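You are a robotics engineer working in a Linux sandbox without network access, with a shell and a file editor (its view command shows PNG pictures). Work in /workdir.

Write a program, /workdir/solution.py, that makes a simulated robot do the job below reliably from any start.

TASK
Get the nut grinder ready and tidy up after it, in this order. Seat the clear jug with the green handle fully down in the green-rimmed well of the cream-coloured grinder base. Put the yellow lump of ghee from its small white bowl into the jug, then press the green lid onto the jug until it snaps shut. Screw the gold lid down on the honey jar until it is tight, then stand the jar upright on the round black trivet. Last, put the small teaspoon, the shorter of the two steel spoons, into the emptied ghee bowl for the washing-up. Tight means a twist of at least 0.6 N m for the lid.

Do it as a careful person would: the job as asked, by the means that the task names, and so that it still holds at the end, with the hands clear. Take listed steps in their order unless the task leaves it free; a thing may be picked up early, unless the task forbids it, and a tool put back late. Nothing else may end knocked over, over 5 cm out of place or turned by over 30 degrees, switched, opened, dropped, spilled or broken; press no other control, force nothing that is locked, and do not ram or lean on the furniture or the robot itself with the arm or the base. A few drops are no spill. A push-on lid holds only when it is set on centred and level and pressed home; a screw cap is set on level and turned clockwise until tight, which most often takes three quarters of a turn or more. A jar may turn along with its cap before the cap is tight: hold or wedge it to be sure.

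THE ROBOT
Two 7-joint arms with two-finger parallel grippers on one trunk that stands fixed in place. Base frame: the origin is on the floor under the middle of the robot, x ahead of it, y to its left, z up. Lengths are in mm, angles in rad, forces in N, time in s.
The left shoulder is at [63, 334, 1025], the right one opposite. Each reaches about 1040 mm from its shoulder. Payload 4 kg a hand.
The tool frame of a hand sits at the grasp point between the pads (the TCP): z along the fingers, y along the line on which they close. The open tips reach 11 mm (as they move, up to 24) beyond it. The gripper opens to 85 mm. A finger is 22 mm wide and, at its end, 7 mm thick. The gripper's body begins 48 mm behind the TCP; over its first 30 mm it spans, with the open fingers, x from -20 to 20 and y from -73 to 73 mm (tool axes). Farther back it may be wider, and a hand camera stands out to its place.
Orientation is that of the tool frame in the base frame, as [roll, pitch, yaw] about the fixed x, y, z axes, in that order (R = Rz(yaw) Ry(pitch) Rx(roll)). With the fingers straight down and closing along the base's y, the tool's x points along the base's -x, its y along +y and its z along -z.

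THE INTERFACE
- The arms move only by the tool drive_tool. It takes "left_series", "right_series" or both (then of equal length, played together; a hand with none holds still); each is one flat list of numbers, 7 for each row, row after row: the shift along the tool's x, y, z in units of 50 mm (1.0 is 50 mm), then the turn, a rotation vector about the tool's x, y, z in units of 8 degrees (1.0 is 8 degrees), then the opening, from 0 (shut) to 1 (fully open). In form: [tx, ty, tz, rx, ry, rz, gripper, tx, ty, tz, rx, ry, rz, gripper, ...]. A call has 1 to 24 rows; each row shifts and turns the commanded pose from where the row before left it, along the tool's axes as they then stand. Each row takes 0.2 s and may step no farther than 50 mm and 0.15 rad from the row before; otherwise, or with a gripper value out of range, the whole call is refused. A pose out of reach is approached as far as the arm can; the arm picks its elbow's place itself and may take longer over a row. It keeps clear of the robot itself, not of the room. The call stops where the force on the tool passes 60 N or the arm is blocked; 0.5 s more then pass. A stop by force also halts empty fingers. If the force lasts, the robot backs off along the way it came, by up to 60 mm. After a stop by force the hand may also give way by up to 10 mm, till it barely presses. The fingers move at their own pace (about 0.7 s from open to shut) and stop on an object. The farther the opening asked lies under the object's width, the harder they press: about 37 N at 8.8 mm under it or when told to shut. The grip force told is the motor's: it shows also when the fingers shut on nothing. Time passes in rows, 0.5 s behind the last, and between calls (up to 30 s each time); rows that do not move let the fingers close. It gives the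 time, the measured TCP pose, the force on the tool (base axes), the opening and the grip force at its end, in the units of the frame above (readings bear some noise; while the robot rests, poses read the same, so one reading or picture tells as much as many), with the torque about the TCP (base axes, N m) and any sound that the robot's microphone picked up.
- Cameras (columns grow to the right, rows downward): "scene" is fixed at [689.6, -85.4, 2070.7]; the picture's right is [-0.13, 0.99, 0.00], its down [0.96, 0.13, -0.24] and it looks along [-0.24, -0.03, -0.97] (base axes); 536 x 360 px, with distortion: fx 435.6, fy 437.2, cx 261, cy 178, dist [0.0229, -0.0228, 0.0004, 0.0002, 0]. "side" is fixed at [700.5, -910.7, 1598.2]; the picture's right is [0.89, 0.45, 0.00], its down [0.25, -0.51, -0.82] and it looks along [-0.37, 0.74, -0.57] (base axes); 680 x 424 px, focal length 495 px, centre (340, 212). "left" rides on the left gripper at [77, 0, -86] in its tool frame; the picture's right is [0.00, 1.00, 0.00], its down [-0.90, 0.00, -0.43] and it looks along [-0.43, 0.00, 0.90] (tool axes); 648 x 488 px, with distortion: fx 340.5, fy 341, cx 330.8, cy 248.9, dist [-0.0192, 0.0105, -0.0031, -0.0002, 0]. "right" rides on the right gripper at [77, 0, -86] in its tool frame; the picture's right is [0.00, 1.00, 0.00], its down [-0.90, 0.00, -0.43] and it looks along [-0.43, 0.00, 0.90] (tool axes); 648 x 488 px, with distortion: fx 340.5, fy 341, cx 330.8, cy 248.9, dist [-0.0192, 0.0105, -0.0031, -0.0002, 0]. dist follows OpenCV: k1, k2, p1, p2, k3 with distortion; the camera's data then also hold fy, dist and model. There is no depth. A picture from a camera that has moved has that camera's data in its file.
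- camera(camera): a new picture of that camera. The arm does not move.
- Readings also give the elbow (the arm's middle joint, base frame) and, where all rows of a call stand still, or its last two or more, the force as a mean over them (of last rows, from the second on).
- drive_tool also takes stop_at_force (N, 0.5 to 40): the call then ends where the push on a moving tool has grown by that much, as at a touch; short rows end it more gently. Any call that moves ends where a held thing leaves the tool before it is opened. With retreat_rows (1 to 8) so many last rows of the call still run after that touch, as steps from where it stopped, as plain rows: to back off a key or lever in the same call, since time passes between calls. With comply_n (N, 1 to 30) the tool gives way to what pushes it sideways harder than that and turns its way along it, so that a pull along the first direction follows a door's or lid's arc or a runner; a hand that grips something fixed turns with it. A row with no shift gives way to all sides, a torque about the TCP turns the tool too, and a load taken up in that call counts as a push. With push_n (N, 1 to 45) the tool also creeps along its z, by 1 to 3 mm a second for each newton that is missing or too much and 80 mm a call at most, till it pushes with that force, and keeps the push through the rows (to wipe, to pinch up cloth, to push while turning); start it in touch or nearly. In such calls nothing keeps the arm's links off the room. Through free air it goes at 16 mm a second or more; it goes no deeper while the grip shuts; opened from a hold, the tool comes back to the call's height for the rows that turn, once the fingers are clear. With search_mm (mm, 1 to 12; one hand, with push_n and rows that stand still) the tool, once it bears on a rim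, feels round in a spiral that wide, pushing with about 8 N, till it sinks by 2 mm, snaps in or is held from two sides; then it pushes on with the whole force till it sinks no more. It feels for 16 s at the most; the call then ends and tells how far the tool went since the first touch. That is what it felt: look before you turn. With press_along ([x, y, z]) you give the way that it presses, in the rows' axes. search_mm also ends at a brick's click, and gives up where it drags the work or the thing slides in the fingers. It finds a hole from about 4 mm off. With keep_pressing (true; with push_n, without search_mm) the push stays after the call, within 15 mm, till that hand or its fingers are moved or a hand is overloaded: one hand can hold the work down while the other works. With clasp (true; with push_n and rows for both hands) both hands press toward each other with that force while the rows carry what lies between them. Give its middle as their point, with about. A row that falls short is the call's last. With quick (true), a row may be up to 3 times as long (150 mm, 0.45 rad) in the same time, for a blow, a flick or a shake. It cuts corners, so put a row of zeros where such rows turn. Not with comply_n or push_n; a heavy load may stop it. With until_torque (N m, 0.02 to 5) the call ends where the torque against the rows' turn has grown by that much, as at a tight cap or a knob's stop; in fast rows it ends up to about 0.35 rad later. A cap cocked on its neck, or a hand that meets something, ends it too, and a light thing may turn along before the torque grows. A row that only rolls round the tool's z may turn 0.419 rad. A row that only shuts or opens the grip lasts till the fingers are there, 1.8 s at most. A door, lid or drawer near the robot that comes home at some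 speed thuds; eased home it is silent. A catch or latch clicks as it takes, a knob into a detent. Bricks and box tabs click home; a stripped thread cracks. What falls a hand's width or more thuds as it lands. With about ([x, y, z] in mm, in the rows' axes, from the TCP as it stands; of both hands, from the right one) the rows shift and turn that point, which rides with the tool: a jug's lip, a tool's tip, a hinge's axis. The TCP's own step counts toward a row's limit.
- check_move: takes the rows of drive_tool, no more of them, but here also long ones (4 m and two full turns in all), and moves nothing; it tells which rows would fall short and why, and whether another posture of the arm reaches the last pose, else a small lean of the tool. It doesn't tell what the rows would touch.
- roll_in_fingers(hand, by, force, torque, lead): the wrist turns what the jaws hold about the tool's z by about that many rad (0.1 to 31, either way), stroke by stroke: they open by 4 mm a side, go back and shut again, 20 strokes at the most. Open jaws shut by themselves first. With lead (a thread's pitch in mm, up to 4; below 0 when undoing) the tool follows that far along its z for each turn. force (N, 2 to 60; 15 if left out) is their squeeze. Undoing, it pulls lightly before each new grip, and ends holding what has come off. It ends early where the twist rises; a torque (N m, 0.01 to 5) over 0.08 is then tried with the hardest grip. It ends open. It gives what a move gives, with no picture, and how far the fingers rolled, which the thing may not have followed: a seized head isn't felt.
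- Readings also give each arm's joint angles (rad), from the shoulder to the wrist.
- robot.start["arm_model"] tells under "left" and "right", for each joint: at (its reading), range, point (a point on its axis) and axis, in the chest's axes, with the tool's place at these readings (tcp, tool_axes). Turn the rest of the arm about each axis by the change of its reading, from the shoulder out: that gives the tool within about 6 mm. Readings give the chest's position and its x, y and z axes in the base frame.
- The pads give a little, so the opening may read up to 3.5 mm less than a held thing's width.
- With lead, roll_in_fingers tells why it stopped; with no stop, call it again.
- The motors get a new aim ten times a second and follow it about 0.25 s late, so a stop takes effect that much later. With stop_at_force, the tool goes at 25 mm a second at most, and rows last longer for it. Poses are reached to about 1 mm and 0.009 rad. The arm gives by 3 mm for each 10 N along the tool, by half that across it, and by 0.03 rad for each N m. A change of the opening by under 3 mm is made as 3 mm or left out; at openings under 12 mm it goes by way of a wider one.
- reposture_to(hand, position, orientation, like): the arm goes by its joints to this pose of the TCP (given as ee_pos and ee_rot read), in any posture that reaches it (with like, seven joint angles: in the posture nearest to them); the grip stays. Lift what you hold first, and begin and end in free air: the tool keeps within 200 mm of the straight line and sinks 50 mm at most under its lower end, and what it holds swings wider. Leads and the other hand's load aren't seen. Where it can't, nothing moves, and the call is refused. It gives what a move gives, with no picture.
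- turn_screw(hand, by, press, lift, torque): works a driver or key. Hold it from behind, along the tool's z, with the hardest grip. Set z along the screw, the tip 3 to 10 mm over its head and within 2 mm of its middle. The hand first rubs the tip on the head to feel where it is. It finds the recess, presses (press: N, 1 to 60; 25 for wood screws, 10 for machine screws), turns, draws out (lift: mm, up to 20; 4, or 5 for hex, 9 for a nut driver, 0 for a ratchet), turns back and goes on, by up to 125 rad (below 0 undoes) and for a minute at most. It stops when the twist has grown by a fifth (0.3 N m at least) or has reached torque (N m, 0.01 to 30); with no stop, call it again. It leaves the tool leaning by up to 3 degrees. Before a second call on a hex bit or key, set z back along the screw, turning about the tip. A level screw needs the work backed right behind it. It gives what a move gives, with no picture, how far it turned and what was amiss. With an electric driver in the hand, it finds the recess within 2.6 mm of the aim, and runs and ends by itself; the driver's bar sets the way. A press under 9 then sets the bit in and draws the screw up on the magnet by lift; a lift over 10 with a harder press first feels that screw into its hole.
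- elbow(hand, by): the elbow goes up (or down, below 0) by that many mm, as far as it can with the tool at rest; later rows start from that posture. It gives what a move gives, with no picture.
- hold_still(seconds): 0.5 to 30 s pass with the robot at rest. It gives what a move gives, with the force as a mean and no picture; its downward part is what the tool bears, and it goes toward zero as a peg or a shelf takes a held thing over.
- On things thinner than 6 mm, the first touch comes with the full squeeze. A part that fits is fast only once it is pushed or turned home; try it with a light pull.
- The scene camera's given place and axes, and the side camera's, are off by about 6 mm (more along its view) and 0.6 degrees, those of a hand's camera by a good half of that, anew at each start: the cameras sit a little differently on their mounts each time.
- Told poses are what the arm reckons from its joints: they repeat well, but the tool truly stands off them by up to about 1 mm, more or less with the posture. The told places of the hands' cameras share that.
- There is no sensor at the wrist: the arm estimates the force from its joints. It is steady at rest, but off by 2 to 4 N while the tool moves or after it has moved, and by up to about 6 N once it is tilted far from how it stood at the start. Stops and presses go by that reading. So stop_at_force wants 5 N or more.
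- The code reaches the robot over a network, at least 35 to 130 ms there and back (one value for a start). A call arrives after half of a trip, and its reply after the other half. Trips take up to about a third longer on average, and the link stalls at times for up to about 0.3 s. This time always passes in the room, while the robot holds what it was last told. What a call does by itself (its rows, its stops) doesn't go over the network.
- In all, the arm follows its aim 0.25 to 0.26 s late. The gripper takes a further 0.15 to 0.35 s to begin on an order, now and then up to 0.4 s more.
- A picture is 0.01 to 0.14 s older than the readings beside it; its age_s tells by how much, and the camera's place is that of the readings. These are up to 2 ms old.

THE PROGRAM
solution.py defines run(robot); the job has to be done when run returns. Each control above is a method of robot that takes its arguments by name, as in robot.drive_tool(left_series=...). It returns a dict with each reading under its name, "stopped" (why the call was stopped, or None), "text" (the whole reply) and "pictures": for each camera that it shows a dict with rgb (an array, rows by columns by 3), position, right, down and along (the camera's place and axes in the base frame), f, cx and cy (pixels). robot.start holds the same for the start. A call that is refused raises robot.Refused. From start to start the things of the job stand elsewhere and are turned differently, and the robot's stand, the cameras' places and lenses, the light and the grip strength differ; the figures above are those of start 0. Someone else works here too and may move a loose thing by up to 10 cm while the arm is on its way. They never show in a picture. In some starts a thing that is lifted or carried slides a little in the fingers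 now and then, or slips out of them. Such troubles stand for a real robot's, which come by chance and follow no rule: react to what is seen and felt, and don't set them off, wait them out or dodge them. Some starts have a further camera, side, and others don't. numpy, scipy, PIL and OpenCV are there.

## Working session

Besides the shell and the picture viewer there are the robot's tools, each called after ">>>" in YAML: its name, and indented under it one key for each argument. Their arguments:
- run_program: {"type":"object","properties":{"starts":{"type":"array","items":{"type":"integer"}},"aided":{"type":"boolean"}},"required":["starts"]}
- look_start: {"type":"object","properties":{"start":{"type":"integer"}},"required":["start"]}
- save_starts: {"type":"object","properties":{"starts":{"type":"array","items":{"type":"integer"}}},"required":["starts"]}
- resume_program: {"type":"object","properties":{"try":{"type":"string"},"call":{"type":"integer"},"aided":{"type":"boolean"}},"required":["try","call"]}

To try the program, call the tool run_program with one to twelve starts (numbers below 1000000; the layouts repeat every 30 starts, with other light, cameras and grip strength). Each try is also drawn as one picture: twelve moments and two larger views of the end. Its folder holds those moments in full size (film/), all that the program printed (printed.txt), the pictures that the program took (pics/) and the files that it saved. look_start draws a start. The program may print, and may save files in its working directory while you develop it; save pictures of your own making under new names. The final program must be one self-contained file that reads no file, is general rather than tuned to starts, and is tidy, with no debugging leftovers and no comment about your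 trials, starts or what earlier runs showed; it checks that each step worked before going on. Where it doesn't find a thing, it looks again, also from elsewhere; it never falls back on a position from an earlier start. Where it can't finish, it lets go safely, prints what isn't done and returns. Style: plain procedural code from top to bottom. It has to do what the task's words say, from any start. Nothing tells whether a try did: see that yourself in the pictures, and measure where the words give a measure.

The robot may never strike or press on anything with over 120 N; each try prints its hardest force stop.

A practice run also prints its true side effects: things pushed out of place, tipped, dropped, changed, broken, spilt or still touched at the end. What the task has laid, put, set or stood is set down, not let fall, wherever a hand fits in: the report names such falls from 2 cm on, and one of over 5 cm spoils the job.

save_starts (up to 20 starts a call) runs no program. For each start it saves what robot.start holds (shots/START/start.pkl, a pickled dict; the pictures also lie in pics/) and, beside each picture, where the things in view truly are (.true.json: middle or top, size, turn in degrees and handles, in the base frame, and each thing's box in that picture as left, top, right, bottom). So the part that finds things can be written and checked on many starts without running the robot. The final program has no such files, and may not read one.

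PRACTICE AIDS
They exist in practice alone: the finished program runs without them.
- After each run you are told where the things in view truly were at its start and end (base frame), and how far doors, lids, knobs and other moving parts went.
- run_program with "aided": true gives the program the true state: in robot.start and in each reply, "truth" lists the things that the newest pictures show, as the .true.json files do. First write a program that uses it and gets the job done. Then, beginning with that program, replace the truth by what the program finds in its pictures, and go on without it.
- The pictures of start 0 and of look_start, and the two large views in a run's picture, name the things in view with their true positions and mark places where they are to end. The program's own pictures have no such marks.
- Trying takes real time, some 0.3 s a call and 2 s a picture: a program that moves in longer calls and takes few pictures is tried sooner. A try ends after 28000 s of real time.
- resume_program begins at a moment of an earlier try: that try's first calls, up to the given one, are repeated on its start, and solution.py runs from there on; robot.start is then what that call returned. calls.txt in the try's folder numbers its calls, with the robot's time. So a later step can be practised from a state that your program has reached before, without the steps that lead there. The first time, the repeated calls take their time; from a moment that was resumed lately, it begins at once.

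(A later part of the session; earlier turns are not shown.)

```bash
cd /workdir/dev && cat > aided.py <<'E'
import pickle
import numpy as np
import cv2
from scipy.spatial.transform import Rotation as Rot

S = {}
TABLE = 900.0
SHOULDER = {"left": np.array([60.0, 330.0, 1025.0]), "right": np.array([60.0, -330.0, 1025.0])}
FLIP = np.diag([1.0, -1.0, -1.0])
CAMERA = np.array([77.0, 0.0, -86.0])
HIGH = TABLE + 265
UP = np.array([0.0, 0.0, 1.0])

class Setback(Exception):
    pass

def rotvec(v):
    return Rot.from_rotvec(np.asarray(v, float)).as_matrix()
def wrap(a):
    return (a + 180.0) % 360.0 - 180.0
def unit(deg):
    return np.array([np.cos(np.radians(deg)), np.sin(np.radians(deg))])
def angle(v):
    return np.degrees(np.arctan2(v[1], v[0]))
def at(xy, z):
    return np.array([xy[0], xy[1], z], float)
norm = np.linalg.norm

def note(reply):
    S.update({k: v for k, v in reply.items() if k.startswith(("left_", "right_")) or k == "time"})
    S["heard"] += " ".join(l for l in reply["text"].split("\n") if l.startswith("heard"))
    return reply
def pose(hand):
    return np.array(S[hand + "_ee_pos"], float), Rot.from_euler("xyz", S[hand + "_ee_rot"]).as_matrix()
def outward(hand, p):
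    return angle(np.asarray(p)[:2] - SHOULDER[hand][:2])
def orient(heading, lean=(0.0, 0.0)):
    return rotvec(np.radians([lean[1], -lean[0], 0.0])) @ rotvec([0, 0, np.radians(heading)]) @ FLIP
def split(R):
    z = R[:, 2]
    n = np.hypot(z[0], z[1])
    lean = np.degrees(np.arctan2(n, -z[2])) * z[:2] / max(n, 1e-9)
    return angle((orient(0, lean) @ FLIP).T @ R[:, 0]), lean
def stretch(hand, p, R):
    return norm(p - 309.5 * R[:, 2] - SHOULDER[hand])
def within_reach(hand, p, R):
    heading, lean = split(R)
    for extra in range(60):
        R = orient(heading, lean + extra * unit(outward(hand, p)))
        if stretch(hand, p, R) < 715:
            break
    return R

def rows_between(hand, p0, R0, p1, R1, step, turn):
    h0, l0 = split(R0)
    h1, l1 = split(R1)
    a0, a1 = outward(hand, p0), outward(hand, p1)
    dh = wrap(h1 - a1) - wrap(h0 - a0) + wrap(a1 - a0)
    n = max(1, int(np.ceil(max(norm(p1 - p0) / step, np.radians(abs(dh) + norm(l1 - l0)) / turn))))
    rows, p, R = [], p0, R0
    for i in range(1, n + 1):
        q, Q = p0 + (p1 - p0) * i / n, orient(h0 + dh * i / n, l0 + (l1 - l0) * i / n)
        rows.append([*(R.T @ (q - p) / 50), *(Rot.from_matrix(R.T @ Q).as_rotvec() / np.radians(8)), S["grip"][hand]])
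        p, R = q, Q
    return rows

def report(tag, hand, r):
    extra = [l[:110] for l in r["text"].split("\n") if not l.startswith(("left_", "right_", "time", "chest", "left joints", "right joints", "truth"))]
    print(f"{r['time']} {tag} {hand[0]} {r[hand+'_ee_pos']} F{r[hand+'_force']} w{r[hand+'_grip_width']} f{r[hand+'_finger_force']} {extra or ''}")

def drive(hand, rows, **kw):
    for i in range(0, len(rows), 24):
        r = note(S["robot"].drive_tool(**{hand + "_series": [float(x) for row in rows[i:i + 24] for x in row]}, **kw))
        if r["stopped"]:
            break
    return r

def move(hand, p=None, R=None, step=45.0, turn=0.14, **kw):
    p0, R0 = S["aim"][hand]
    p = p0 if p is None else np.array(p, float)
    R = R0 if R is None else R
    r = drive(hand, rows_between(hand, p0, R0, p, R, step, turn), **kw)
    p1, R1 = pose(hand)
    err = Rot.from_matrix(R1 @ R.T).as_rotvec()
    report("move" + (" SHORT %s %s" % (np.round(p1 - p), np.round(err, 2)) if not r["stopped"] and (norm(p1 - p) > 4 or norm(err) > 0.03) else ""), hand, r)
    if r["stopped"] and "row's line" in r["stopped"]:
        d = (p - p0) / max(norm(p - p0), 1e-6)
        S["aim"][hand] = (p0 + d * ((p1 - p0) @ d), R if norm(err) < 0.03 else R1)
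        return True
    if r["stopped"]:
        S["aim"][hand] = (p1, R1)
        if "torque grew" in r["stopped"]:
            return True
        raise Setback(r["stopped"])
    k = 0.25 if norm(p1 - p) < 2 and norm(S[hand + "_force"]) < 3 else 0.0
    if norm(p1 - p) > 20 or norm(err) > 0.1:
        k = 1.0
    S["aim"][hand] = (p + k * (p1 - p), rotvec(k * err) @ R)
    return False

def shift(hand, d, **kw):
    return move(hand, S["aim"][hand][0] + d, **kw)

def grip(hand, mm):
    S["grip"][hand] = float(np.clip(mm / 85.0, 0, 1))
    report(f"grip {mm:.0f}", hand, drive(hand, [[0, 0, 0, 0, 0, 0, S["grip"][hand]]]))
    return S[hand + "_grip_width"]

def rise(hand, z=HIGH, step=45.0):
    p, R = S["aim"][hand]
    if p[2] < z - 3:
        move(hand, at(p, z), within_reach(hand, at(p, z), R), step)

def travel(hand, p, R, z=HIGH, step=45.0):
    p0 = S["aim"][hand][0]
    if norm((p - p0)[:2]) > 70:
        rise(hand, z, step)
        if p[2] < z - 3:
            move(hand, at(p, z), within_reach(hand, at(p, z), R), step)
    move(hand, p, R, step)

def park(hand):
    p = SHOULDER[hand] * [1, 1.4, 1] + [290, 0, 175]
    travel(hand, p, orient(outward(hand, p)))

def snap(hand, tag):
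    r = note(S["robot"].camera(camera=hand))
    pic = dict(r["pictures"][hand])
    pic["pose"] = pose(hand); pic["hand"] = hand; pic["width"] = S[hand + "_grip_width"]
    for t in r.get("truth") or []:
        old = S["truth"].get(t["name"])
        if old and "centre" in t and norm(np.subtract(old["centre"], t["centre"])) > 4 and t["name"] not in ("grinder beater", "nut grinder cord"):
            print("    truth:", t["name"], old["centre"], "->", t["centre"], t.get("yaw"), t.get("tilt"))
        S["truth"][t["name"]] = t
    pic["truth"] = dict(S["truth"])
    S["n"] += 1
    pickle.dump(pic, open(f"{S['n']:03d}_{tag}.pkl", "wb"))
    return pic

def look(hand, xy, z, tag, spin=0.0, tilt=None):
    az = outward(hand, xy)
    if tilt is None:
        tilt = np.clip((norm(np.asarray(xy)[:2] - SHOULDER[hand][:2]) - 240) / 7, 0, 20)
    R = orient(az + spin, tilt * unit(az))
    for _ in range(2):
        R = within_reach(hand, at(xy, z) - R @ CAMERA, R)
    travel(hand, at(xy, z) - R @ CAMERA, R)
    return snap(hand, tag)

def true(name):
    t = S["truth"][name]
    c = np.array(t.get("centre", t.get("top")))
    if name == "grinder jug":
        c[:2] -= 22.5 * unit(t["yaw"])
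    return c[:2], t.get("yaw"), c[2]

def survey():
    for hand, s in (("right", -1), ("left", 1)):
        for k, (x, y, h, spin, tilt) in enumerate([(480, 330, 400, 0, 22), (560, 230, 380, 75, 12), (620, 330, 380, 0, 0 if 0 else 8), (500, 70, 400, 0, 30), (470, 180, 380, -75, 12)]):
            look(hand, (x, s * y), TABLE + h, f"survey_{hand}", s * spin, tilt)
        park(hand)

def seat_jug():
    hand = "right"
    well = true("grinder well")[0]
    look(hand, well, TABLE + 300, "well")
    look(hand, true("grinder jug")[0], TABLE + 320, "jug")
    jug, handle, _ = true("grinder jug")
    options = []
    for side in (90, -90):
        for a in range(60, 301, 15):
            for goal in (165, 180, 195):
                s0, s1 = wrap(handle + a + side - outward(hand, jug)), wrap(goal + a + side - outward(hand, well))
                options.append((max(abs(s0), abs(s1)) + 0.2 * abs(s0 - s1), a, side, goal))
    _, a, side, goal = min(options)
    R = orient(handle + a + side, -3 * unit(handle + a))
    p = at(jug + 60 * unit(handle + a), TABLE + 98)
    grip(hand, 32)
    move(hand, p + 55 * UP, R)
    snap(hand, "jug_pre")
    if norm(true("grinder jug")[0] - jug) > 4: raise Setback("moved")
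    if move(hand, p, R, step=5, stop_at_force=6): raise Setback("touch")
    if not 1.5 < grip(hand, 0) < 6: raise Setback("missed")
    snap(hand, "jug_grip")
    shift(hand, 25 * UP, step=10)
    snap(hand, "jug_up")
    shift(hand, 80 * UP, step=20)
    R = orient(goal + a + side, -3 * unit(goal + a))
    move(hand, at(well + 60 * unit(goal + a), p[2] + 105), R, step=25, turn=0.1)
    snap(hand, "jug_over")
    print("  jug", true("grinder jug"), S["truth"]["grinder jug"]["tilt"], well)
    shift(hand, at(true("grinder well")[0] - true("grinder jug")[0], -8), step=10)
    shift(hand, -35 * UP, step=3, stop_at_force=7)
    snap(hand, "jug_down")
    grip(hand, 25)
    shift(hand, 60 * UP, step=20)
    look(hand, well, TABLE + 370, "jug_seated")
    print("  jug", true("grinder jug"))
    if abs(true("grinder jug")[2] - 1029) > 2: raise Setback("not seated")
    park(hand)

def put_ghee():
    hand = "left"
    look(hand, true("grinder jug")[0], TABLE + 370, "jug_seated")
    look(hand, true("ghee lump")[0], TABLE + 220, "ghee")
    ghee = true("ghee lump")[0]
    R = orient(outward(hand, ghee))
    grip(hand, 60)
    move(hand, at(ghee, TABLE + 85), R)
    snap(hand, "ghee_pre")
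    if norm(true("ghee lump")[0] - ghee) > 4: raise Setback("moved")
    if move(hand, at(ghee, TABLE + 39), R, step=5, stop_at_force=5): shift(hand, 2 * UP)
    for w in np.arange(53, 25, -3.1):
        grip(hand, w)
        if S[hand + "_finger_force"] > 3: break
    shift(hand, 45 * UP, step=10)
    snap(hand, "ghee_up")
    if true("ghee lump")[2] < 945: raise Setback("missed")
    jug = true("grinder jug")[0]
    az = outward(hand, jug)
    p = at(jug, TABLE + 240)
    travel(hand, p, within_reach(hand, p, orient(az, 12 * unit(az))), z=TABLE + 240, step=25)
    snap(hand, "ghee_over")
    p = at(true("grinder jug")[0], TABLE + 163)
    R = within_reach(hand, p, orient(az))
    move(hand, p + 25 * UP, within_reach(hand, p + 25 * UP, R), step=15)
    move(hand, p, R, step=5, stop_at_force=5)
    grip(hand, 55)
    snap(hand, "ghee_let")
    grip(hand, 35)
    rise(hand, step=20)
    look(hand, jug, TABLE + 370, "ghee_in")
    park(hand)

def close_jug():
    hand = "right"
    look(hand, true("grinder jug")[0], TABLE + 370, "jug_filled")
    grip(hand, 85)
    look(hand, true("grinder lid")[0], TABLE + 260, "glid")
    lid = true("grinder lid")[0]
    p = at(lid, TABLE + 38)
    R = within_reach(hand, p, orient(outward(hand, lid)))
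    grip(hand, 55)
    move(hand, p + 50 * UP, within_reach(hand, p + 50 * UP, R))
    snap(hand, "glid_pre")
    if norm(true("grinder lid")[0] - lid) > 4: raise Setback("moved")
    move(hand, p, R, step=5, stop_at_force=6)
    if not 28 < grip(hand, 0) < 37: raise Setback("missed")
    snap(hand, "glid_grip")
    rise(hand, p[2] + 30, step=10)
    snap(hand, "glid_up")
    rise(hand, p[2] + 205, step=25)
    jug = true("grinder jug")[0]
    R = rotvec([0, 0, np.radians(outward(hand, jug) - outward(hand, lid))]) @ R
    move(hand, at(jug, p[2] + 200), R, step=25)
    snap(hand, "glid_over")
    print("  lid", true("grinder lid"), S["truth"]["grinder lid"]["tilt"], true("grinder jug"))
    shift(hand, at(true("grinder jug")[0] - true("grinder lid")[0], -10), step=10)
    shift(hand, -25 * UP, step=2, stop_at_force=5)
    S["heard"] = ""
    for k in range(9):
        shift(hand, -2 * UP)
        if "snap" in S["heard"] or S[hand + "_force"][2] > 32: break
    grip(hand, 55)
    shift(hand, 60 * UP)
    look(hand, jug, TABLE + 390, "glid_on")
    print("  lid", true("grinder lid"), S["heard"])
    park(hand)

def side_heading(xy):
    d = norm(xy - SHOULDER["left"][:2])
    return outward("left", xy) - np.degrees(np.arccos(np.clip((d * d + 303 ** 2 - 305 ** 2) / (2 * d * 303), -1, 1)))

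def sideways(psi):
    return orient(psi, 78 * unit(psi))

def repose(p, R, side):
    w = p - 309.5 * R[:, 2]
    az = np.radians(outward("left", w))
    like = [-az, 0.5, 0, 2.2, az - np.radians(split(R)[0]), -1.4, 0] if side else [-az, 0.1, 0, 1.3, 0, 1.7, 0]
    r = note(S["robot"].reposture_to(hand="left", position=[float(x) for x in p], orientation=[float(x) for x in Rot.from_matrix(R).as_euler("xyz")], like=[float(x) for x in like]))
    report("repose", "left", r); print(S["left_joint angles"])
    S["aim"]["left"] = (p, R) if norm(pose("left")[0] - p) < 3 else pose("left")

def close_jar():
    grip("left", 85)
    look("left", true("trivet")[0], TABLE + 330, "trivet")
    look("left", true("honey jar")[0], TABLE + 290, "jar")
    park("left")
    hand = "right"
    grip(hand, 76)
    look(hand, true("lid")[0], TABLE + 240, "lid")
    lid, jar, well, trivet = true("lid")[0], true("honey jar")[0], true("grinder well")[0], true("trivet")[0]
    heading = angle(lid - jar) if norm(lid - jar) < 160 else outward(hand, lid)
    p, R = at(lid, TABLE + 21), orient(heading)
    move(hand, p + 110 * UP, within_reach(hand, p + 110 * UP, R))
    move(hand, p + 45 * UP, R)
    snap(hand, "lid_pre")
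    if norm(true("lid")[0] - lid) > 4: raise Setback("moved")
    move(hand, p, R, step=5, stop_at_force=6)
    if not 55 < grip(hand, 0) < 62: raise Setback("missed")
    snap(hand, "lid_grip")
    shift(hand, 25 * UP, step=10)
    snap(hand, "lid_up")
    wait = at(well + [-40, -20], HIGH)
    travel(hand, wait, orient(-20), step=30)
    snap(hand, "lid_wait")
    psi = side_heading(jar)
    R = sideways(psi)
    p = at(jar, TABLE + 47)
    repose(p - 80 * R[:, 2] + 170 * UP, R, True)
    move("left", p - 80 * R[:, 2], R, step=25)
    snap("left", "jar_pre")
    if norm(true("honey jar")[0] - jar) > 4: raise Setback("moved")
    move("left", p, R, step=10)
    if not 64 < grip("left", 0) < 72: raise Setback("missed")
    snap("left", "jar_grip")
    spot = jar
    if norm(jar - well) < 225 or norm(jar - SHOULDER["right"][:2]) > 630:
        spot = well + 235 * unit(angle(trivet - well))
        psi = side_heading(spot)
        shift("left", 10 * UP, step=5)
        move("left", at(spot, TABLE + 57), sideways(psi), step=15, turn=0.07)
        shift("left", -18 * UP, step=2, stop_at_force=6)
        snap("left", "jar_spot")
    first, last = psi + 35, max(psi - 35, outward(hand, spot) - 168)
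    print("psi", psi, first, last)
    R = orient(first)
    move(hand, at(spot, HIGH) + [0, -30, 0], within_reach(hand, at(spot, HIGH), orient((first + last) / 2)), step=25)
    move(hand, at(spot, TABLE + 150), orient((first + last) / 2), step=25)
    move(hand, at(spot, TABLE + 130), R, step=15)
    snap("left", "both")
    snap("right", "both_r")
    print("  ", true("lid"), true("honey jar"))
    shift(hand, at(true("honey jar")[0] - true("lid")[0], -10), step=10)
    shift(hand, -20 * UP, step=2, stop_at_force=5)
    snap("left", "touch")
    print("  ", true("lid"), true("honey jar"))
    p = S["aim"][hand][0] - 2.5 * UP
    move(hand, p)
    twist = lambda: (S["right_moment"][2] - S["left_moment"][2]) / 2
    zero, total, tight = twist(), 0, False
    for stroke in range(14):
        h = first
        while h > last + 0.5 and not tight:
            d = min(h - last, 8 if twist() - zero < 0.3 else 2)
            h -= d; total += d; p = p - d / 100 * UP
            S["aim"][hand] = (S["aim"][hand][0], S["aim"][hand][1])
            drive(hand, rows_between(hand, *S["aim"][hand], p, orient(h), 45, 0.14)); S["aim"][hand] = (p, orient(h))
            print(f"   turn {total:.0f} twist {twist() - zero:.2f} z {S['right_ee_pos'][2]} Fz {S['right_force'][2]} lw {S['left_grip_width']}")
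            tight = twist() - zero > 0.9
        grip(hand, 68)
        if tight: break
        move(hand, p + 2.5 * UP, orient(first))
        grip(hand, 0)
        move(hand, p)
    move(hand, p + 40 * UP, orient(psi), step=15)
    snap("left", "screwed")
    print("  ", true("lid"), true("honey jar"))
    park(hand)
    trivet = true("trivet")[0]
    shift("left", 32 * UP, step=10)
    psi = min(psi, side_heading(trivet))
    move("left", at(trivet, TABLE + 79), sideways(psi), step=20, turn=0.07)
    snap("left", "jar_over")
    shift("left", at(true("trivet")[0] - true("honey jar")[0], 0), step=10)
    shift("left", -25 * UP, step=2, stop_at_force=6)
    grip("left", 85)
    shift("left", -75 * S["aim"]["left"][1][:, 2], step=15)
    snap("left", "jar_stood")
    shift("left", 170 * UP)
    p = at((350, 462), 1200)
    repose(p, orient(outward("left", p)), False)
    look("left", trivet, TABLE + 340, "jar_done")

def put_spoon():
    look("left", true("ghee bowl")[0], TABLE + 260, "bowl")
    park("left")
    hand = "right"
    grip(hand, 85)
    look(hand, true("teaspoon")[0], TABLE + 350, "spoon")
    c, yaw, _ = true("teaspoon")
    R = orient(yaw + 180)
    p = at(c + 5 * unit(yaw), TABLE + 25.5)
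    grip(hand, 28)
    move(hand, at(p, HIGH), within_reach(hand, at(p, HIGH), R))
    move(hand, p + 60 * UP, R)
    snap(hand, "spoon_pre")
    if norm(true("teaspoon")[0] - c) > 4: raise Setback("moved")
    if move(hand, p, R, step=5, stop_at_force=6): shift(hand, 2 * UP)
    if not 2 < grip(hand, 0) < 14: raise Setback("missed")
    snap(hand, "spoon_grip")
    shift(hand, 30 * UP, step=10)
    snap(hand, "spoon_up")
    bowl = true("ghee bowl")[0]
    az = outward(hand, bowl)
    for lean in range(35, 70):
        R = orient(az, lean * unit(az))
        goal = at(bowl, TABLE + 12) + R @ np.array([52, 0, -16.0]) - at(6 * unit(az), 0)
        if stretch(hand, goal + 20 * UP, R) < 720: break
    print("lean", lean)
    over = goal + 70 * UP
    rise(hand, step=30)
    move(hand, at(over, HIGH) - at(80 * unit(az), 0), within_reach(hand, at(over, HIGH) - at(80 * unit(az), 0), R), step=30)
    move(hand, over, within_reach(hand, over, R), step=20)
    snap(hand, "spoon_over")
    move(hand, goal + 20 * UP, R, step=10)
    move(hand, goal - 12 * UP, R, step=2, stop_at_force=5)
    snap(hand, "spoon_down"); print("  ", S["truth"]["teaspoon"])
    grip(hand, 25)
    snap(hand, "spoon_let"); print("  ", S["truth"]["teaspoon"])
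    shift(hand, -80 * R[:, 2], step=20)
    park(hand)
    look("left", bowl, TABLE + 260, "spoon_done")
    park("left")

def run(robot):
    S.clear()
    S.update(robot=robot, heard="", n=0, truth={t["name"]: t for t in robot.start["truth"]})
    note(robot.start)
    S["aim"] = {h: pose(h) for h in SHOULDER}
    S["grip"] = {h: 1.0 for h in SHOULDER}
    park("left")
    survey()
    for step in (seat_jug, put_ghee, close_jug, close_jar, put_spoon):
        for attempt in range(3):
            print("=====", step.__name__)
            try:
                step()
                break
            except Setback as e:
                print("SETBACK", e)
                for h in SHOULDER:
                    snap(h, "setback")
                snap("scene", "setback_scene") if 0 else robot.camera(camera="scene")
                if str(e) not in ("moved", "missed") or step == close_jar:
                    return
                for h in SHOULDER:
                    grip(h, 60); rise(h)
E
cp aided.py ../solution.py
```

```text
(no output)
```

>>> run_program:
  starts: [3]
  aided: true

```text
start 3: the program ran to its end; ended at 105 s after 69 calls; force stops 0; side effects: none; picture: runs/011_start3/film.png
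truly, at the start (base frame, mm): grinder jug middle [491.0, -292.0, 955.0], turned 4.0 degrees; grinder well top [430.0, -90.0, 973.0], turned 90.0 degrees; ghee lump middle [534.0, 385.0, 919.0]; honey jar middle [327.0, 194.0, 948.0], turned -82.0 degrees; trivet middle [365.0, 360.0, 909.0], turned 93.0 degrees; teaspoon middle [580.0, -130.0, 907.0], turned 90.0 degrees; ghee bowl middle [535.0, 385.0, 925.0], turned 90.0 degrees; nut grinder middle [443.0, -90.0, 944.0], turned 90.0 degrees; nut grinder plug middle [337.0, -280.0, 978.0], turned 90.0 degrees; lid middle [410.0, 210.0, 907.0], turned 90.0 degrees; pulse key middle [519.0, -90.0, 931.0], slid to -0.0 (shut 0.0, open 2.0); nut grinder cord middle [372.0, -228.0, 910.0]; pumpkin seed bowl middle [540.0, 269.0, 925.0], turned 90.0 degrees; grinder beater middle [472.0, -293.0, 916.0], turned to 0.0 degrees (shut 0.0, open 360.0); grinder lid middle [570.0, 30.0, 918.0], turned 90.0 degrees; cashew bowl middle [596.0, 168.0, 925.0], turned 90.0 degrees
truly, at the end (base frame, mm): grinder jug middle [409.0, -85.0, 1029.0], turned 166.0 degrees; grinder well top [430.0, -90.0, 973.0], turned 90.0 degrees; ghee lump middle [535.0, 384.0, 919.0]; honey jar middle [327.0, 194.0, 948.0], turned -82.0 degrees; trivet middle [365.0, 360.0, 909.0], turned 93.0 degrees; teaspoon middle [580.0, -130.0, 907.0], turned 90.0 degrees; ghee bowl middle [535.0, 385.0, 925.0], turned 90.0 degrees; date middle [629.0, 347.0, 937.0], turned 35.0 degrees; date middle [607.0, 313.0, 941.0], turned 90.0 degrees; pumpkin seed bowl middle [540.0, 269.0, 925.0], turned 90.0 degrees; cardamom bowl middle [636.0, 442.0, 925.0], turned 90.0 degrees; date middle [643.0, 330.0, 934.0], turned 32.0 degrees; date middle [621.0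, 305.0, 923.0], turned 74.0 degrees; date middle [663.0, 352.0, 922.0], turned 11.0 degrees; date middle [652.0, 331.0, 915.0], turned 0.0 degrees; date middle [624.0, 279.0, 947.0], turned 87.0 degrees
truly, parts that move: pulse key slides from 0 (shut) to 2 (open) mm: -0 at the start, -0 to -0 on the way, -0 at the end; grinder beater turns from 0 (shut) to 360 (open) degrees: 0 at the start, -0.4 to 0 on the way, -0.4 at the end
> [652.0, 331.0, 915.0] 0.0 3
    truth: date [652.0, 331.0, 915.0] -> [663.0, 352.0, 922.0] 11.0 39
95.7 grip 60 l [490.8, 380.1, 1012.9] F[2.0, 0.1, 2.1] w60.5 f0.1 ['head pan, tilt: [0.143, 0.801]']
96.9 move l [533.5, 385.1, 985.4] F[2.0, -0.9, 1.4] w60.5 f0.0 ['head pan, tilt: [0.143, 0.801]']
    truth: date [663.0, 352.0, 922.0] -> [607.0, 313.0, 941.0] 90.0 7
    truth: date [607.0, 313.0, 941.0] -> [629.0, 347.0, 937.0] 35.0 12
    truth: date [629.0, 347.0, 937.0] -> [643.0, 330.0, 934.0] 32.0 23
    truth: date [643.0, 330.0, 934.0] -> [621.0, 305.0, 923.0] 74.0 32
    truth: date [621.0, 305.0, 923.0] -> [624.0, 279.0, 947.0] 87.0 26
    truth: date [624.0, 279.0, 947.0] -> [663.0, 352.0, 922.0] 11.0 39
    truth: date [663.0, 352.0, 922.0] -> [652.0, 331.0, 915.0] 0.0 3
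99.6 move l [533.4, 384.6, 938.4] F[0.3, 0.2, 1.1] w60.5 f0.1 ['head pan, tilt: [0.143, 0.801]']
100.8 grip 53 l [533.8, 384.9, 939.3] F[1.1, 1.4, 1.9] w53.1 f0.1 ['head pan, tilt: [0.143, 0.801]']
102.1 grip 50 l [533.8, 384.9, 939.5] F[0.8, 1.5, 2.4] w50.8 f1.1 ['head pan, tilt: [0.143, 0.801]']
103.3 grip 47 l [534.0, 384.7, 940.3] F[-0.1, 1.7, 3.2] w46.7 f3.6 ['head pan, tilt: [0.143, 0.801]']
104.4 move l [534.0, 384.8, 966.6] F[0.9, -0.5, -1.0] w45.5 f0.1 ['head pan, tilt: [0.143, 0.801]', 'stopped in row 4 (left hand): the held thing left the tool; the commanded pose is now the measured one']
SETBACK stopped in row 4 (left hand): the held thing left the tool; the commanded pose is now the measured one
    truth: date [652.0, 331.0, 915.0] -> [629.0, 347.0, 937.0] 35.0 12
    truth: date [629.0, 347.0, 937.0] -> [607.0, 313.0, 941.0] 90.0 7
    truth: date [607.0, 313.0, 941.0] -> [643.0, 330.0, 934.0] 32.0 23
    truth: date [643.0, 330.0, 934.0] -> [621.0, 305.0, 923.0] 74.0 32
    truth: date [621.0, 305.0, 923.0] -> [663.0, 352.0, 922.0] 11.0 39
    truth: date [663.0, 352.0, 922.0] -> [652.0, 331.0, 915.0] 0.0 3
    truth: date [652.0, 331.0, 915.0] -> [624.0, 279.0, 947.0] 87.0 26
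    truth: date [624.0, 279.0, 947.0] -> [629.0, 347.0, 937.0] 35.0 12
    truth: date [629.0, 347.0, 937.0] -> [607.0, 313.0, 941.0] 90.0 7
    truth: date [607.0, 313.0, 941.0] -> [643.0, 330.0, 934.0] 32.0 23
    truth: date [643.0, 330.0, 934.0] -> [621.0, 305.0, 923.0] 74.0 32
    truth: date [621.0, 305.0, 923.0] -> [663.0, 352.0, 922.0] 11.0 39
    truth: date [663.0, 352.0, 922.0] -> [652.0, 331.0, 915.0] 0.0 3
    truth: date [652.0, 331.0, 915.0] -> [624.0, 279.0, 947.0] 87.0 26
```

```bash
cd /workdir; cat $(ls -d runs/* | tail -1)/printed.txt | grep -v "^[0-9.]* move [lr] .*[0-9] $" | cut -c1-220
```

```text
6.6 move l [351.1, 462.4, 1198.6] F[-0.9, -0.2, 1.8] w85.1 f0.1 ['head pan, tilt: [0.143, 0.801]']
13.0 move r [441.3, -330.4, 1192.3] F[-0.7, 0.6, -0.3] w85.1 f0.0 ['head pan, tilt: [0.143, 0.801]']
15.9 move r [542.9, -156.4, 1192.2] F[0.3, -0.3, 0.1] w85.1 f0.0 ['head pan, tilt: [0.143, 0.801]']
18.4 move r [555.8, -330.1, 1184.4] F[0.9, 0.6, 0.2] w85.1 f0.1 ['head pan, tilt: [0.143, 0.801]']
20.8 move r [478.9, -81.6, 1187.0] F[0.5, 0.0, -0.1] w85.1 f0.0 ['head pan, tilt: [0.143, 0.801]']
23.7 move r [494.8, -250.6, 1191.7] F[-0.6, 0.3, -0.6] w85.1 f0.1 ['head pan, tilt: [0.143, 0.801]']
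27.8 move r [350.0, -462.6, 1199.8] F[-0.5, 0.1, 0.2] w85.1 f0.0 ['head pan, tilt: [0.143, 0.801]']
29.8 move l [440.6, 328.9, 1190.6] F[0.5, 2.3, 0.7] w85.1 f0.1 ['head pan, tilt: [0.143, 0.801]']
    truth: date [607.0, 313.0, 941.0] -> [624.0, 279.0, 947.0] 87.0 26
    truth: date [624.0, 279.0, 947.0] -> [629.0, 347.0, 937.0] 35.0 12
    truth: date [629.0, 347.0, 937.0] -> [624.0, 257.0, 936.0] 113.0 47
    truth: date [624.0, 257.0, 936.0] -> [621.0, 305.0, 923.0] 74.0 32
32.5 move l [543.8, 156.7, 1191.0] F[-0.7, 0.8, 0.4] w85.1 f0.1 ['head pan, tilt: [0.143, 0.801]']
    truth: date [621.0, 305.0, 923.0] -> [624.0, 279.0, 947.0] 87.0 26
    truth: date [624.0, 279.0, 947.0] -> [624.0, 257.0, 936.0] 113.0 47
    truth: date [624.0, 257.0, 936.0] -> [607.0, 313.0, 941.0] 90.0 7
    truth: date [607.0, 313.0, 941.0] -> [647.0, 253.0, 925.0] 136.0 20
    truth: date [647.0, 253.0, 925.0] -> [666.0, 268.0, 935.0] 109.0 26
35.0 move l [556.2, 330.0, 1183.5] F[-2.7, -1.3, 0.9] w85.1 f0.0 ['head pan, tilt: [0.143, 0.801]']
    truth: date [666.0, 268.0, 935.0] -> [607.0, 313.0, 941.0] 90.0 7
    truth: date [607.0, 313.0, 941.0] -> [624.0, 279.0, 947.0] 87.0 26
    truth: date [624.0, 279.0, 947.0] -> [629.0, 347.0, 937.0] 35.0 12
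    truth: date [629.0, 347.0, 937.0] -> [643.0, 330.0, 934.0] 32.0 23
    truth: date [643.0, 330.0, 934.0] -> [624.0, 257.0, 936.0] 113.0 47
    truth: date [624.0, 257.0, 936.0] -> [621.0, 305.0, 923.0] 74.0 32
    truth: date [621.0, 305.0, 923.0] -> [654.0, 305.0, 933.0] 42.0 17
    truth: date [654.0, 305.0, 933.0] -> [666.0, 268.0, 935.0] 109.0 26
37.9 move l [480.5, 83.7, 1187.2] F[-0.7, 0.3, 0.6] w85.1 f0.1 ['head pan, tilt: [0.143, 0.801]']
    truth: date [666.0, 268.0, 935.0] -> [624.0, 257.0, 936.0] 113.0 47
41.6 move l [494.2, 249.9, 1191.2] F[1.8, -0.9, 1.3] w85.1 f0.0 ['head pan, tilt: [0.143, 0.801]']
    truth: date [624.0, 257.0, 936.0] -> [624.0, 279.0, 947.0] 87.0 26
    truth: date [624.0, 279.0, 947.0] -> [607.0, 313.0, 941.0] 90.0 7
    truth: date [607.0, 313.0, 941.0] -> [624.0, 257.0, 936.0] 113.0 47
    truth: date [624.0, 257.0, 936.0] -> [621.0, 305.0, 923.0] 74.0 32
    truth: date [621.0, 305.0, 923.0] -> [629.0, 347.0, 937.0] 35.0 12
45.7 move l [350.3, 462.6, 1199.9] F[0.4, -1.0, 1.1] w85.1 f0.2 ['head pan, tilt: [0.143, 0.801]']
===== seat_jug
49.1 move r [393.9, -114.3, 1164.3] F[0.9, -1.1, -0.5] w85.1 f0.1 ['head pan, tilt: [0.143, 0.801]']
50.8 move r [394.3, -113.3, 1091.7] F[0.2, 0.0, 0.6] w85.1 f0.1 ['head pan, tilt: [0.143, 0.801]']
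    truth: date [629.0, 347.0, 937.0] -> [607.0, 313.0, 941.0] 90.0 7
52.0 move r [393.9, -113.5, 1164.1] F[-1.1, 0.3, -0.7] w85.1 f0.2 ['head pan, tilt: [0.143, 0.801]']
53.7 move r [426.1, -297.2, 1164.3] F[0.7, 0.3, 0.3] w85.1 f0.0 ['head pan, tilt: [0.143, 0.801]']
54.7 move r [425.4, -296.5, 1113.1] F[0.7, 0.3, 0.8] w85.1 f0.1 ['head pan, tilt: [0.143, 0.801]']
56.2 grip 32 r [425.6, -296.5, 1112.7] F[1.0, 0.4, 0.8] w32.4 f0.0 ['head pan, tilt: [0.143, 0.801]']
58.8 move r [418.8, -327.4, 1052.6] F[-0.3, 0.5, 1.9] w32.4 f0.1 ['head pan, tilt: [0.143, 0.801]']
61.7 move r [419.2, -327.0, 997.3] F[0.2, -0.4, 0.9] w32.4 f0.1 ['head pan, tilt: [0.143, 0.801]']
63.1 grip 0 r [419.2, -327.1, 997.6] F[0.5, -0.5, 1.0] w3.2 f30.3 ['head pan, tilt: [0.143, 0.801]']
64.5 move r [418.4, -327.5, 1022.9] F[-1.1, -0.4, -2.9] w3.2 f29.4 ['head pan, tilt: [0.143, 0.801]']
    truth: grinder jug [490.0, -292.0, 955.0] -> [489.0, -292.0, 980.0] 4.0 0
66.0 move r [418.8, -327.4, 1103.0] F[-0.9, 0.4, -2.5] w3.2 f30.1 ['head pan, tilt: [0.143, 0.801]']
73.5 move r [487.4, -74.5, 1103.0] F[0.0, -0.6, -1.4] w3.2 f29.8 ['head pan, tilt: [0.143, 0.801]']
    truth: grinder jug [489.0, -292.0, 980.0] -> [408.0, -84.0, 1061.0] 165.0 0
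  jug (array([429.73333109, -89.82342851]), 165.0, np.float64(1061.0)) 0 [430. -90.]
74.4 move r [487.4, -74.8, 1095.3] F[0.0, 0.9, -1.2] w3.2 f30.3 ['head pan, tilt: [0.143, 0.801]']
77.3 move r [488.2, -74.4, 1071.4] F[-0.4, -0.4, -1.1] w3.2 f30.1 ['head pan, tilt: [0.143, 0.801]', 'stopped in row 11 (right hand): the force on the tool changed by as much as was asked; the commanded pose now ']
    truth: grinder jug [408.0, -84.0, 1061.0] -> [409.0, -85.0, 1029.0] 166.0 0
78.6 grip 25 r [488.3, -74.4, 1071.6] F[-0.6, -0.2, 0.7] w24.8 f0.0 ['head pan, tilt: [0.143, 0.801]']
79.8 move r [487.3, -74.9, 1131.3] F[0.7, -1.1, -0.4] w24.8 f0.1 ['head pan, tilt: [0.143, 0.801]']
80.6 move r [487.4, -74.9, 1165.0] F[-0.1, -0.7, -0.4] w24.8 f0.0 ['head pan, tilt: [0.143, 0.801]']
83.6 move r [393.8, -113.3, 1162.6] F[0.9, 0.5, 0.4] w24.8 f0.1 ['head pan, tilt: [0.143, 0.801]']
  jug (array([430.83165384, -90.44324265]), 166.0, np.float64(1029.0))
86.5 move r [349.6, -462.6, 1199.6] F[0.1, -0.2, -0.5] w24.8 f0.1 ['head pan, tilt: [0.143, 0.801]']
===== put_ghee
89.6 move l [401.8, -58.9, 1162.7] F[-1.2, 0.8, 0.8] w85.1 f0.1 ['head pan, tilt: [0.143, 0.801]']
92.7 move l [491.6, 380.4, 1164.4] F[-0.4, 0.2, 1.2] w85.1 f0.0 ['head pan, tilt: [0.143, 0.801]']
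94.1 move l [490.8, 380.4, 1012.9] F[1.3, -0.1, 2.5] w85.1 f0.1 ['head pan, tilt: [0.143, 0.801]']
    truth: date [607.0, 313.0, 941.0] -> [629.0, 347.0, 937.0] 35.0 12
    truth: date [629.0, 347.0, 937.0] -> [621.0, 305.0, 923.0] 74.0 32
    truth: date [621.0, 305.0, 923.0] -> [643.0, 330.0, 934.0] 32.0 23
    truth: date [643.0, 330.0, 934.0] -> [624.0, 279.0, 947.0] 87.0 26
    truth: date [624.0, 279.0, 947.0] -> [652.0, 331.0, 915.0] 0.0 3
    truth: date [652.0, 331.0, 915.0] -> [663.0, 352.0, 922.0] 11.0 39
95.7 grip 60 l [490.8, 380.1, 1012.9] F[2.0, 0.1, 2.1] w60.5 f0.1 ['head pan, tilt: [0.143, 0.801]']
96.9 move l [533.5, 385.1, 985.4] F[2.0, -0.9, 1.4] w60.5 f0.0 ['head pan, tilt: [0.143, 0.801]']
    truth: date [663.0, 352.0, 922.0] -> [607.0, 313.0, 941.0] 90.0 7
    truth: date [607.0, 313.0, 941.0] -> [629.0, 347.0, 937.0] 35.0 12
    truth: date [629.0, 347.0, 937.0] -> [643.0, 330.0, 934.0] 32.0 23
    truth: date [643.0, 330.0, 934.0] -> [621.0, 305.0, 923.0] 74.0 32
    truth: date [621.0, 305.0, 923.0] -> [624.0, 279.0, 947.0] 87.0 26
    truth: date [624.0, 279.0, 947.0] -> [663.0, 352.0, 922.0] 11.0 39
    truth: date [663.0, 352.0, 922.0] -> [652.0, 331.0, 915.0] 0.0 3
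99.6 move l [533.4, 384.6, 938.4] F[0.3, 0.2, 1.1] w60.5 f0.1 ['head pan, tilt: [0.143, 0.801]']
100.8 grip 53 l [533.8, 384.9, 939.3] F[1.1, 1.4, 1.9] w53.1 f0.1 ['head pan, tilt: [0.143, 0.801]']
102.1 grip 50 l [533.8, 384.9, 939.5] F[0.8, 1.5, 2.4] w50.8 f1.1 ['head pan, tilt: [0.143, 0.801]']
103.3 grip 47 l [534.0, 384.7, 940.3] F[-0.1, 1.7, 3.2] w46.7 f3.6 ['head pan, tilt: [0.143, 0.801]']
104.4 move l [534.0, 384.8, 966.6] F[0.9, -0.5, -1.0] w45.5 f0.1 ['head pan, tilt: [0.143, 0.801]', 'stopped in row 4 (left hand): the held thing left the tool; the commanded pose is now the measured one']
SETBACK stopped in row 4 (left hand): the held thing left the tool; the commanded pose is now the measured one
    truth: date [652.0, 331.0, 915.0] -> [629.0, 347.0, 937.0] 35.0 12
    truth: date [629.0, 347.0, 937.0] -> [607.0, 313.0, 941.0] 90.0 7
    truth: date [607.0, 313.0, 941.0] -> [643.0, 330.0, 934.0] 32.0 23
    truth: date [643.0, 330.0, 934.0] -> [621.0, 305.0, 923.0] 74.0 32
    truth: date [621.0, 305.0, 923.0] -> [663.0, 352.0, 922.0] 11.0 39
    truth: date [663.0, 352.0, 922.0] -> [652.0, 331.0, 915.0] 0.0 3
    truth: date [652.0, 331.0, 915.0] -> [624.0, 279.0, 947.0] 87.0 26
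    truth: date [624.0, 279.0, 947.0] -> [629.0, 347.0, 937.0] 35.0 12
    truth: date [629.0, 347.0, 937.0] -> [607.0, 313.0, 941.0] 90.0 7
    truth: date [607.0, 313.0, 941.0] -> [643.0, 330.0, 934.0] 32.0 23
    truth: date [643.0, 330.0, 934.0] -> [621.0, 305.0, 923.0] 74.0 32
    truth: date [621.0, 305.0, 923.0] -> [663.0, 352.0, 922.0] 11.0 39
    truth: date [663.0, 352.0, 922.0] -> [652.0, 331.0, 915.0] 0.0 3
    truth: date [652.0, 331.0, 915.0] -> [624.0, 279.0, 947.0] 87.0 26
```

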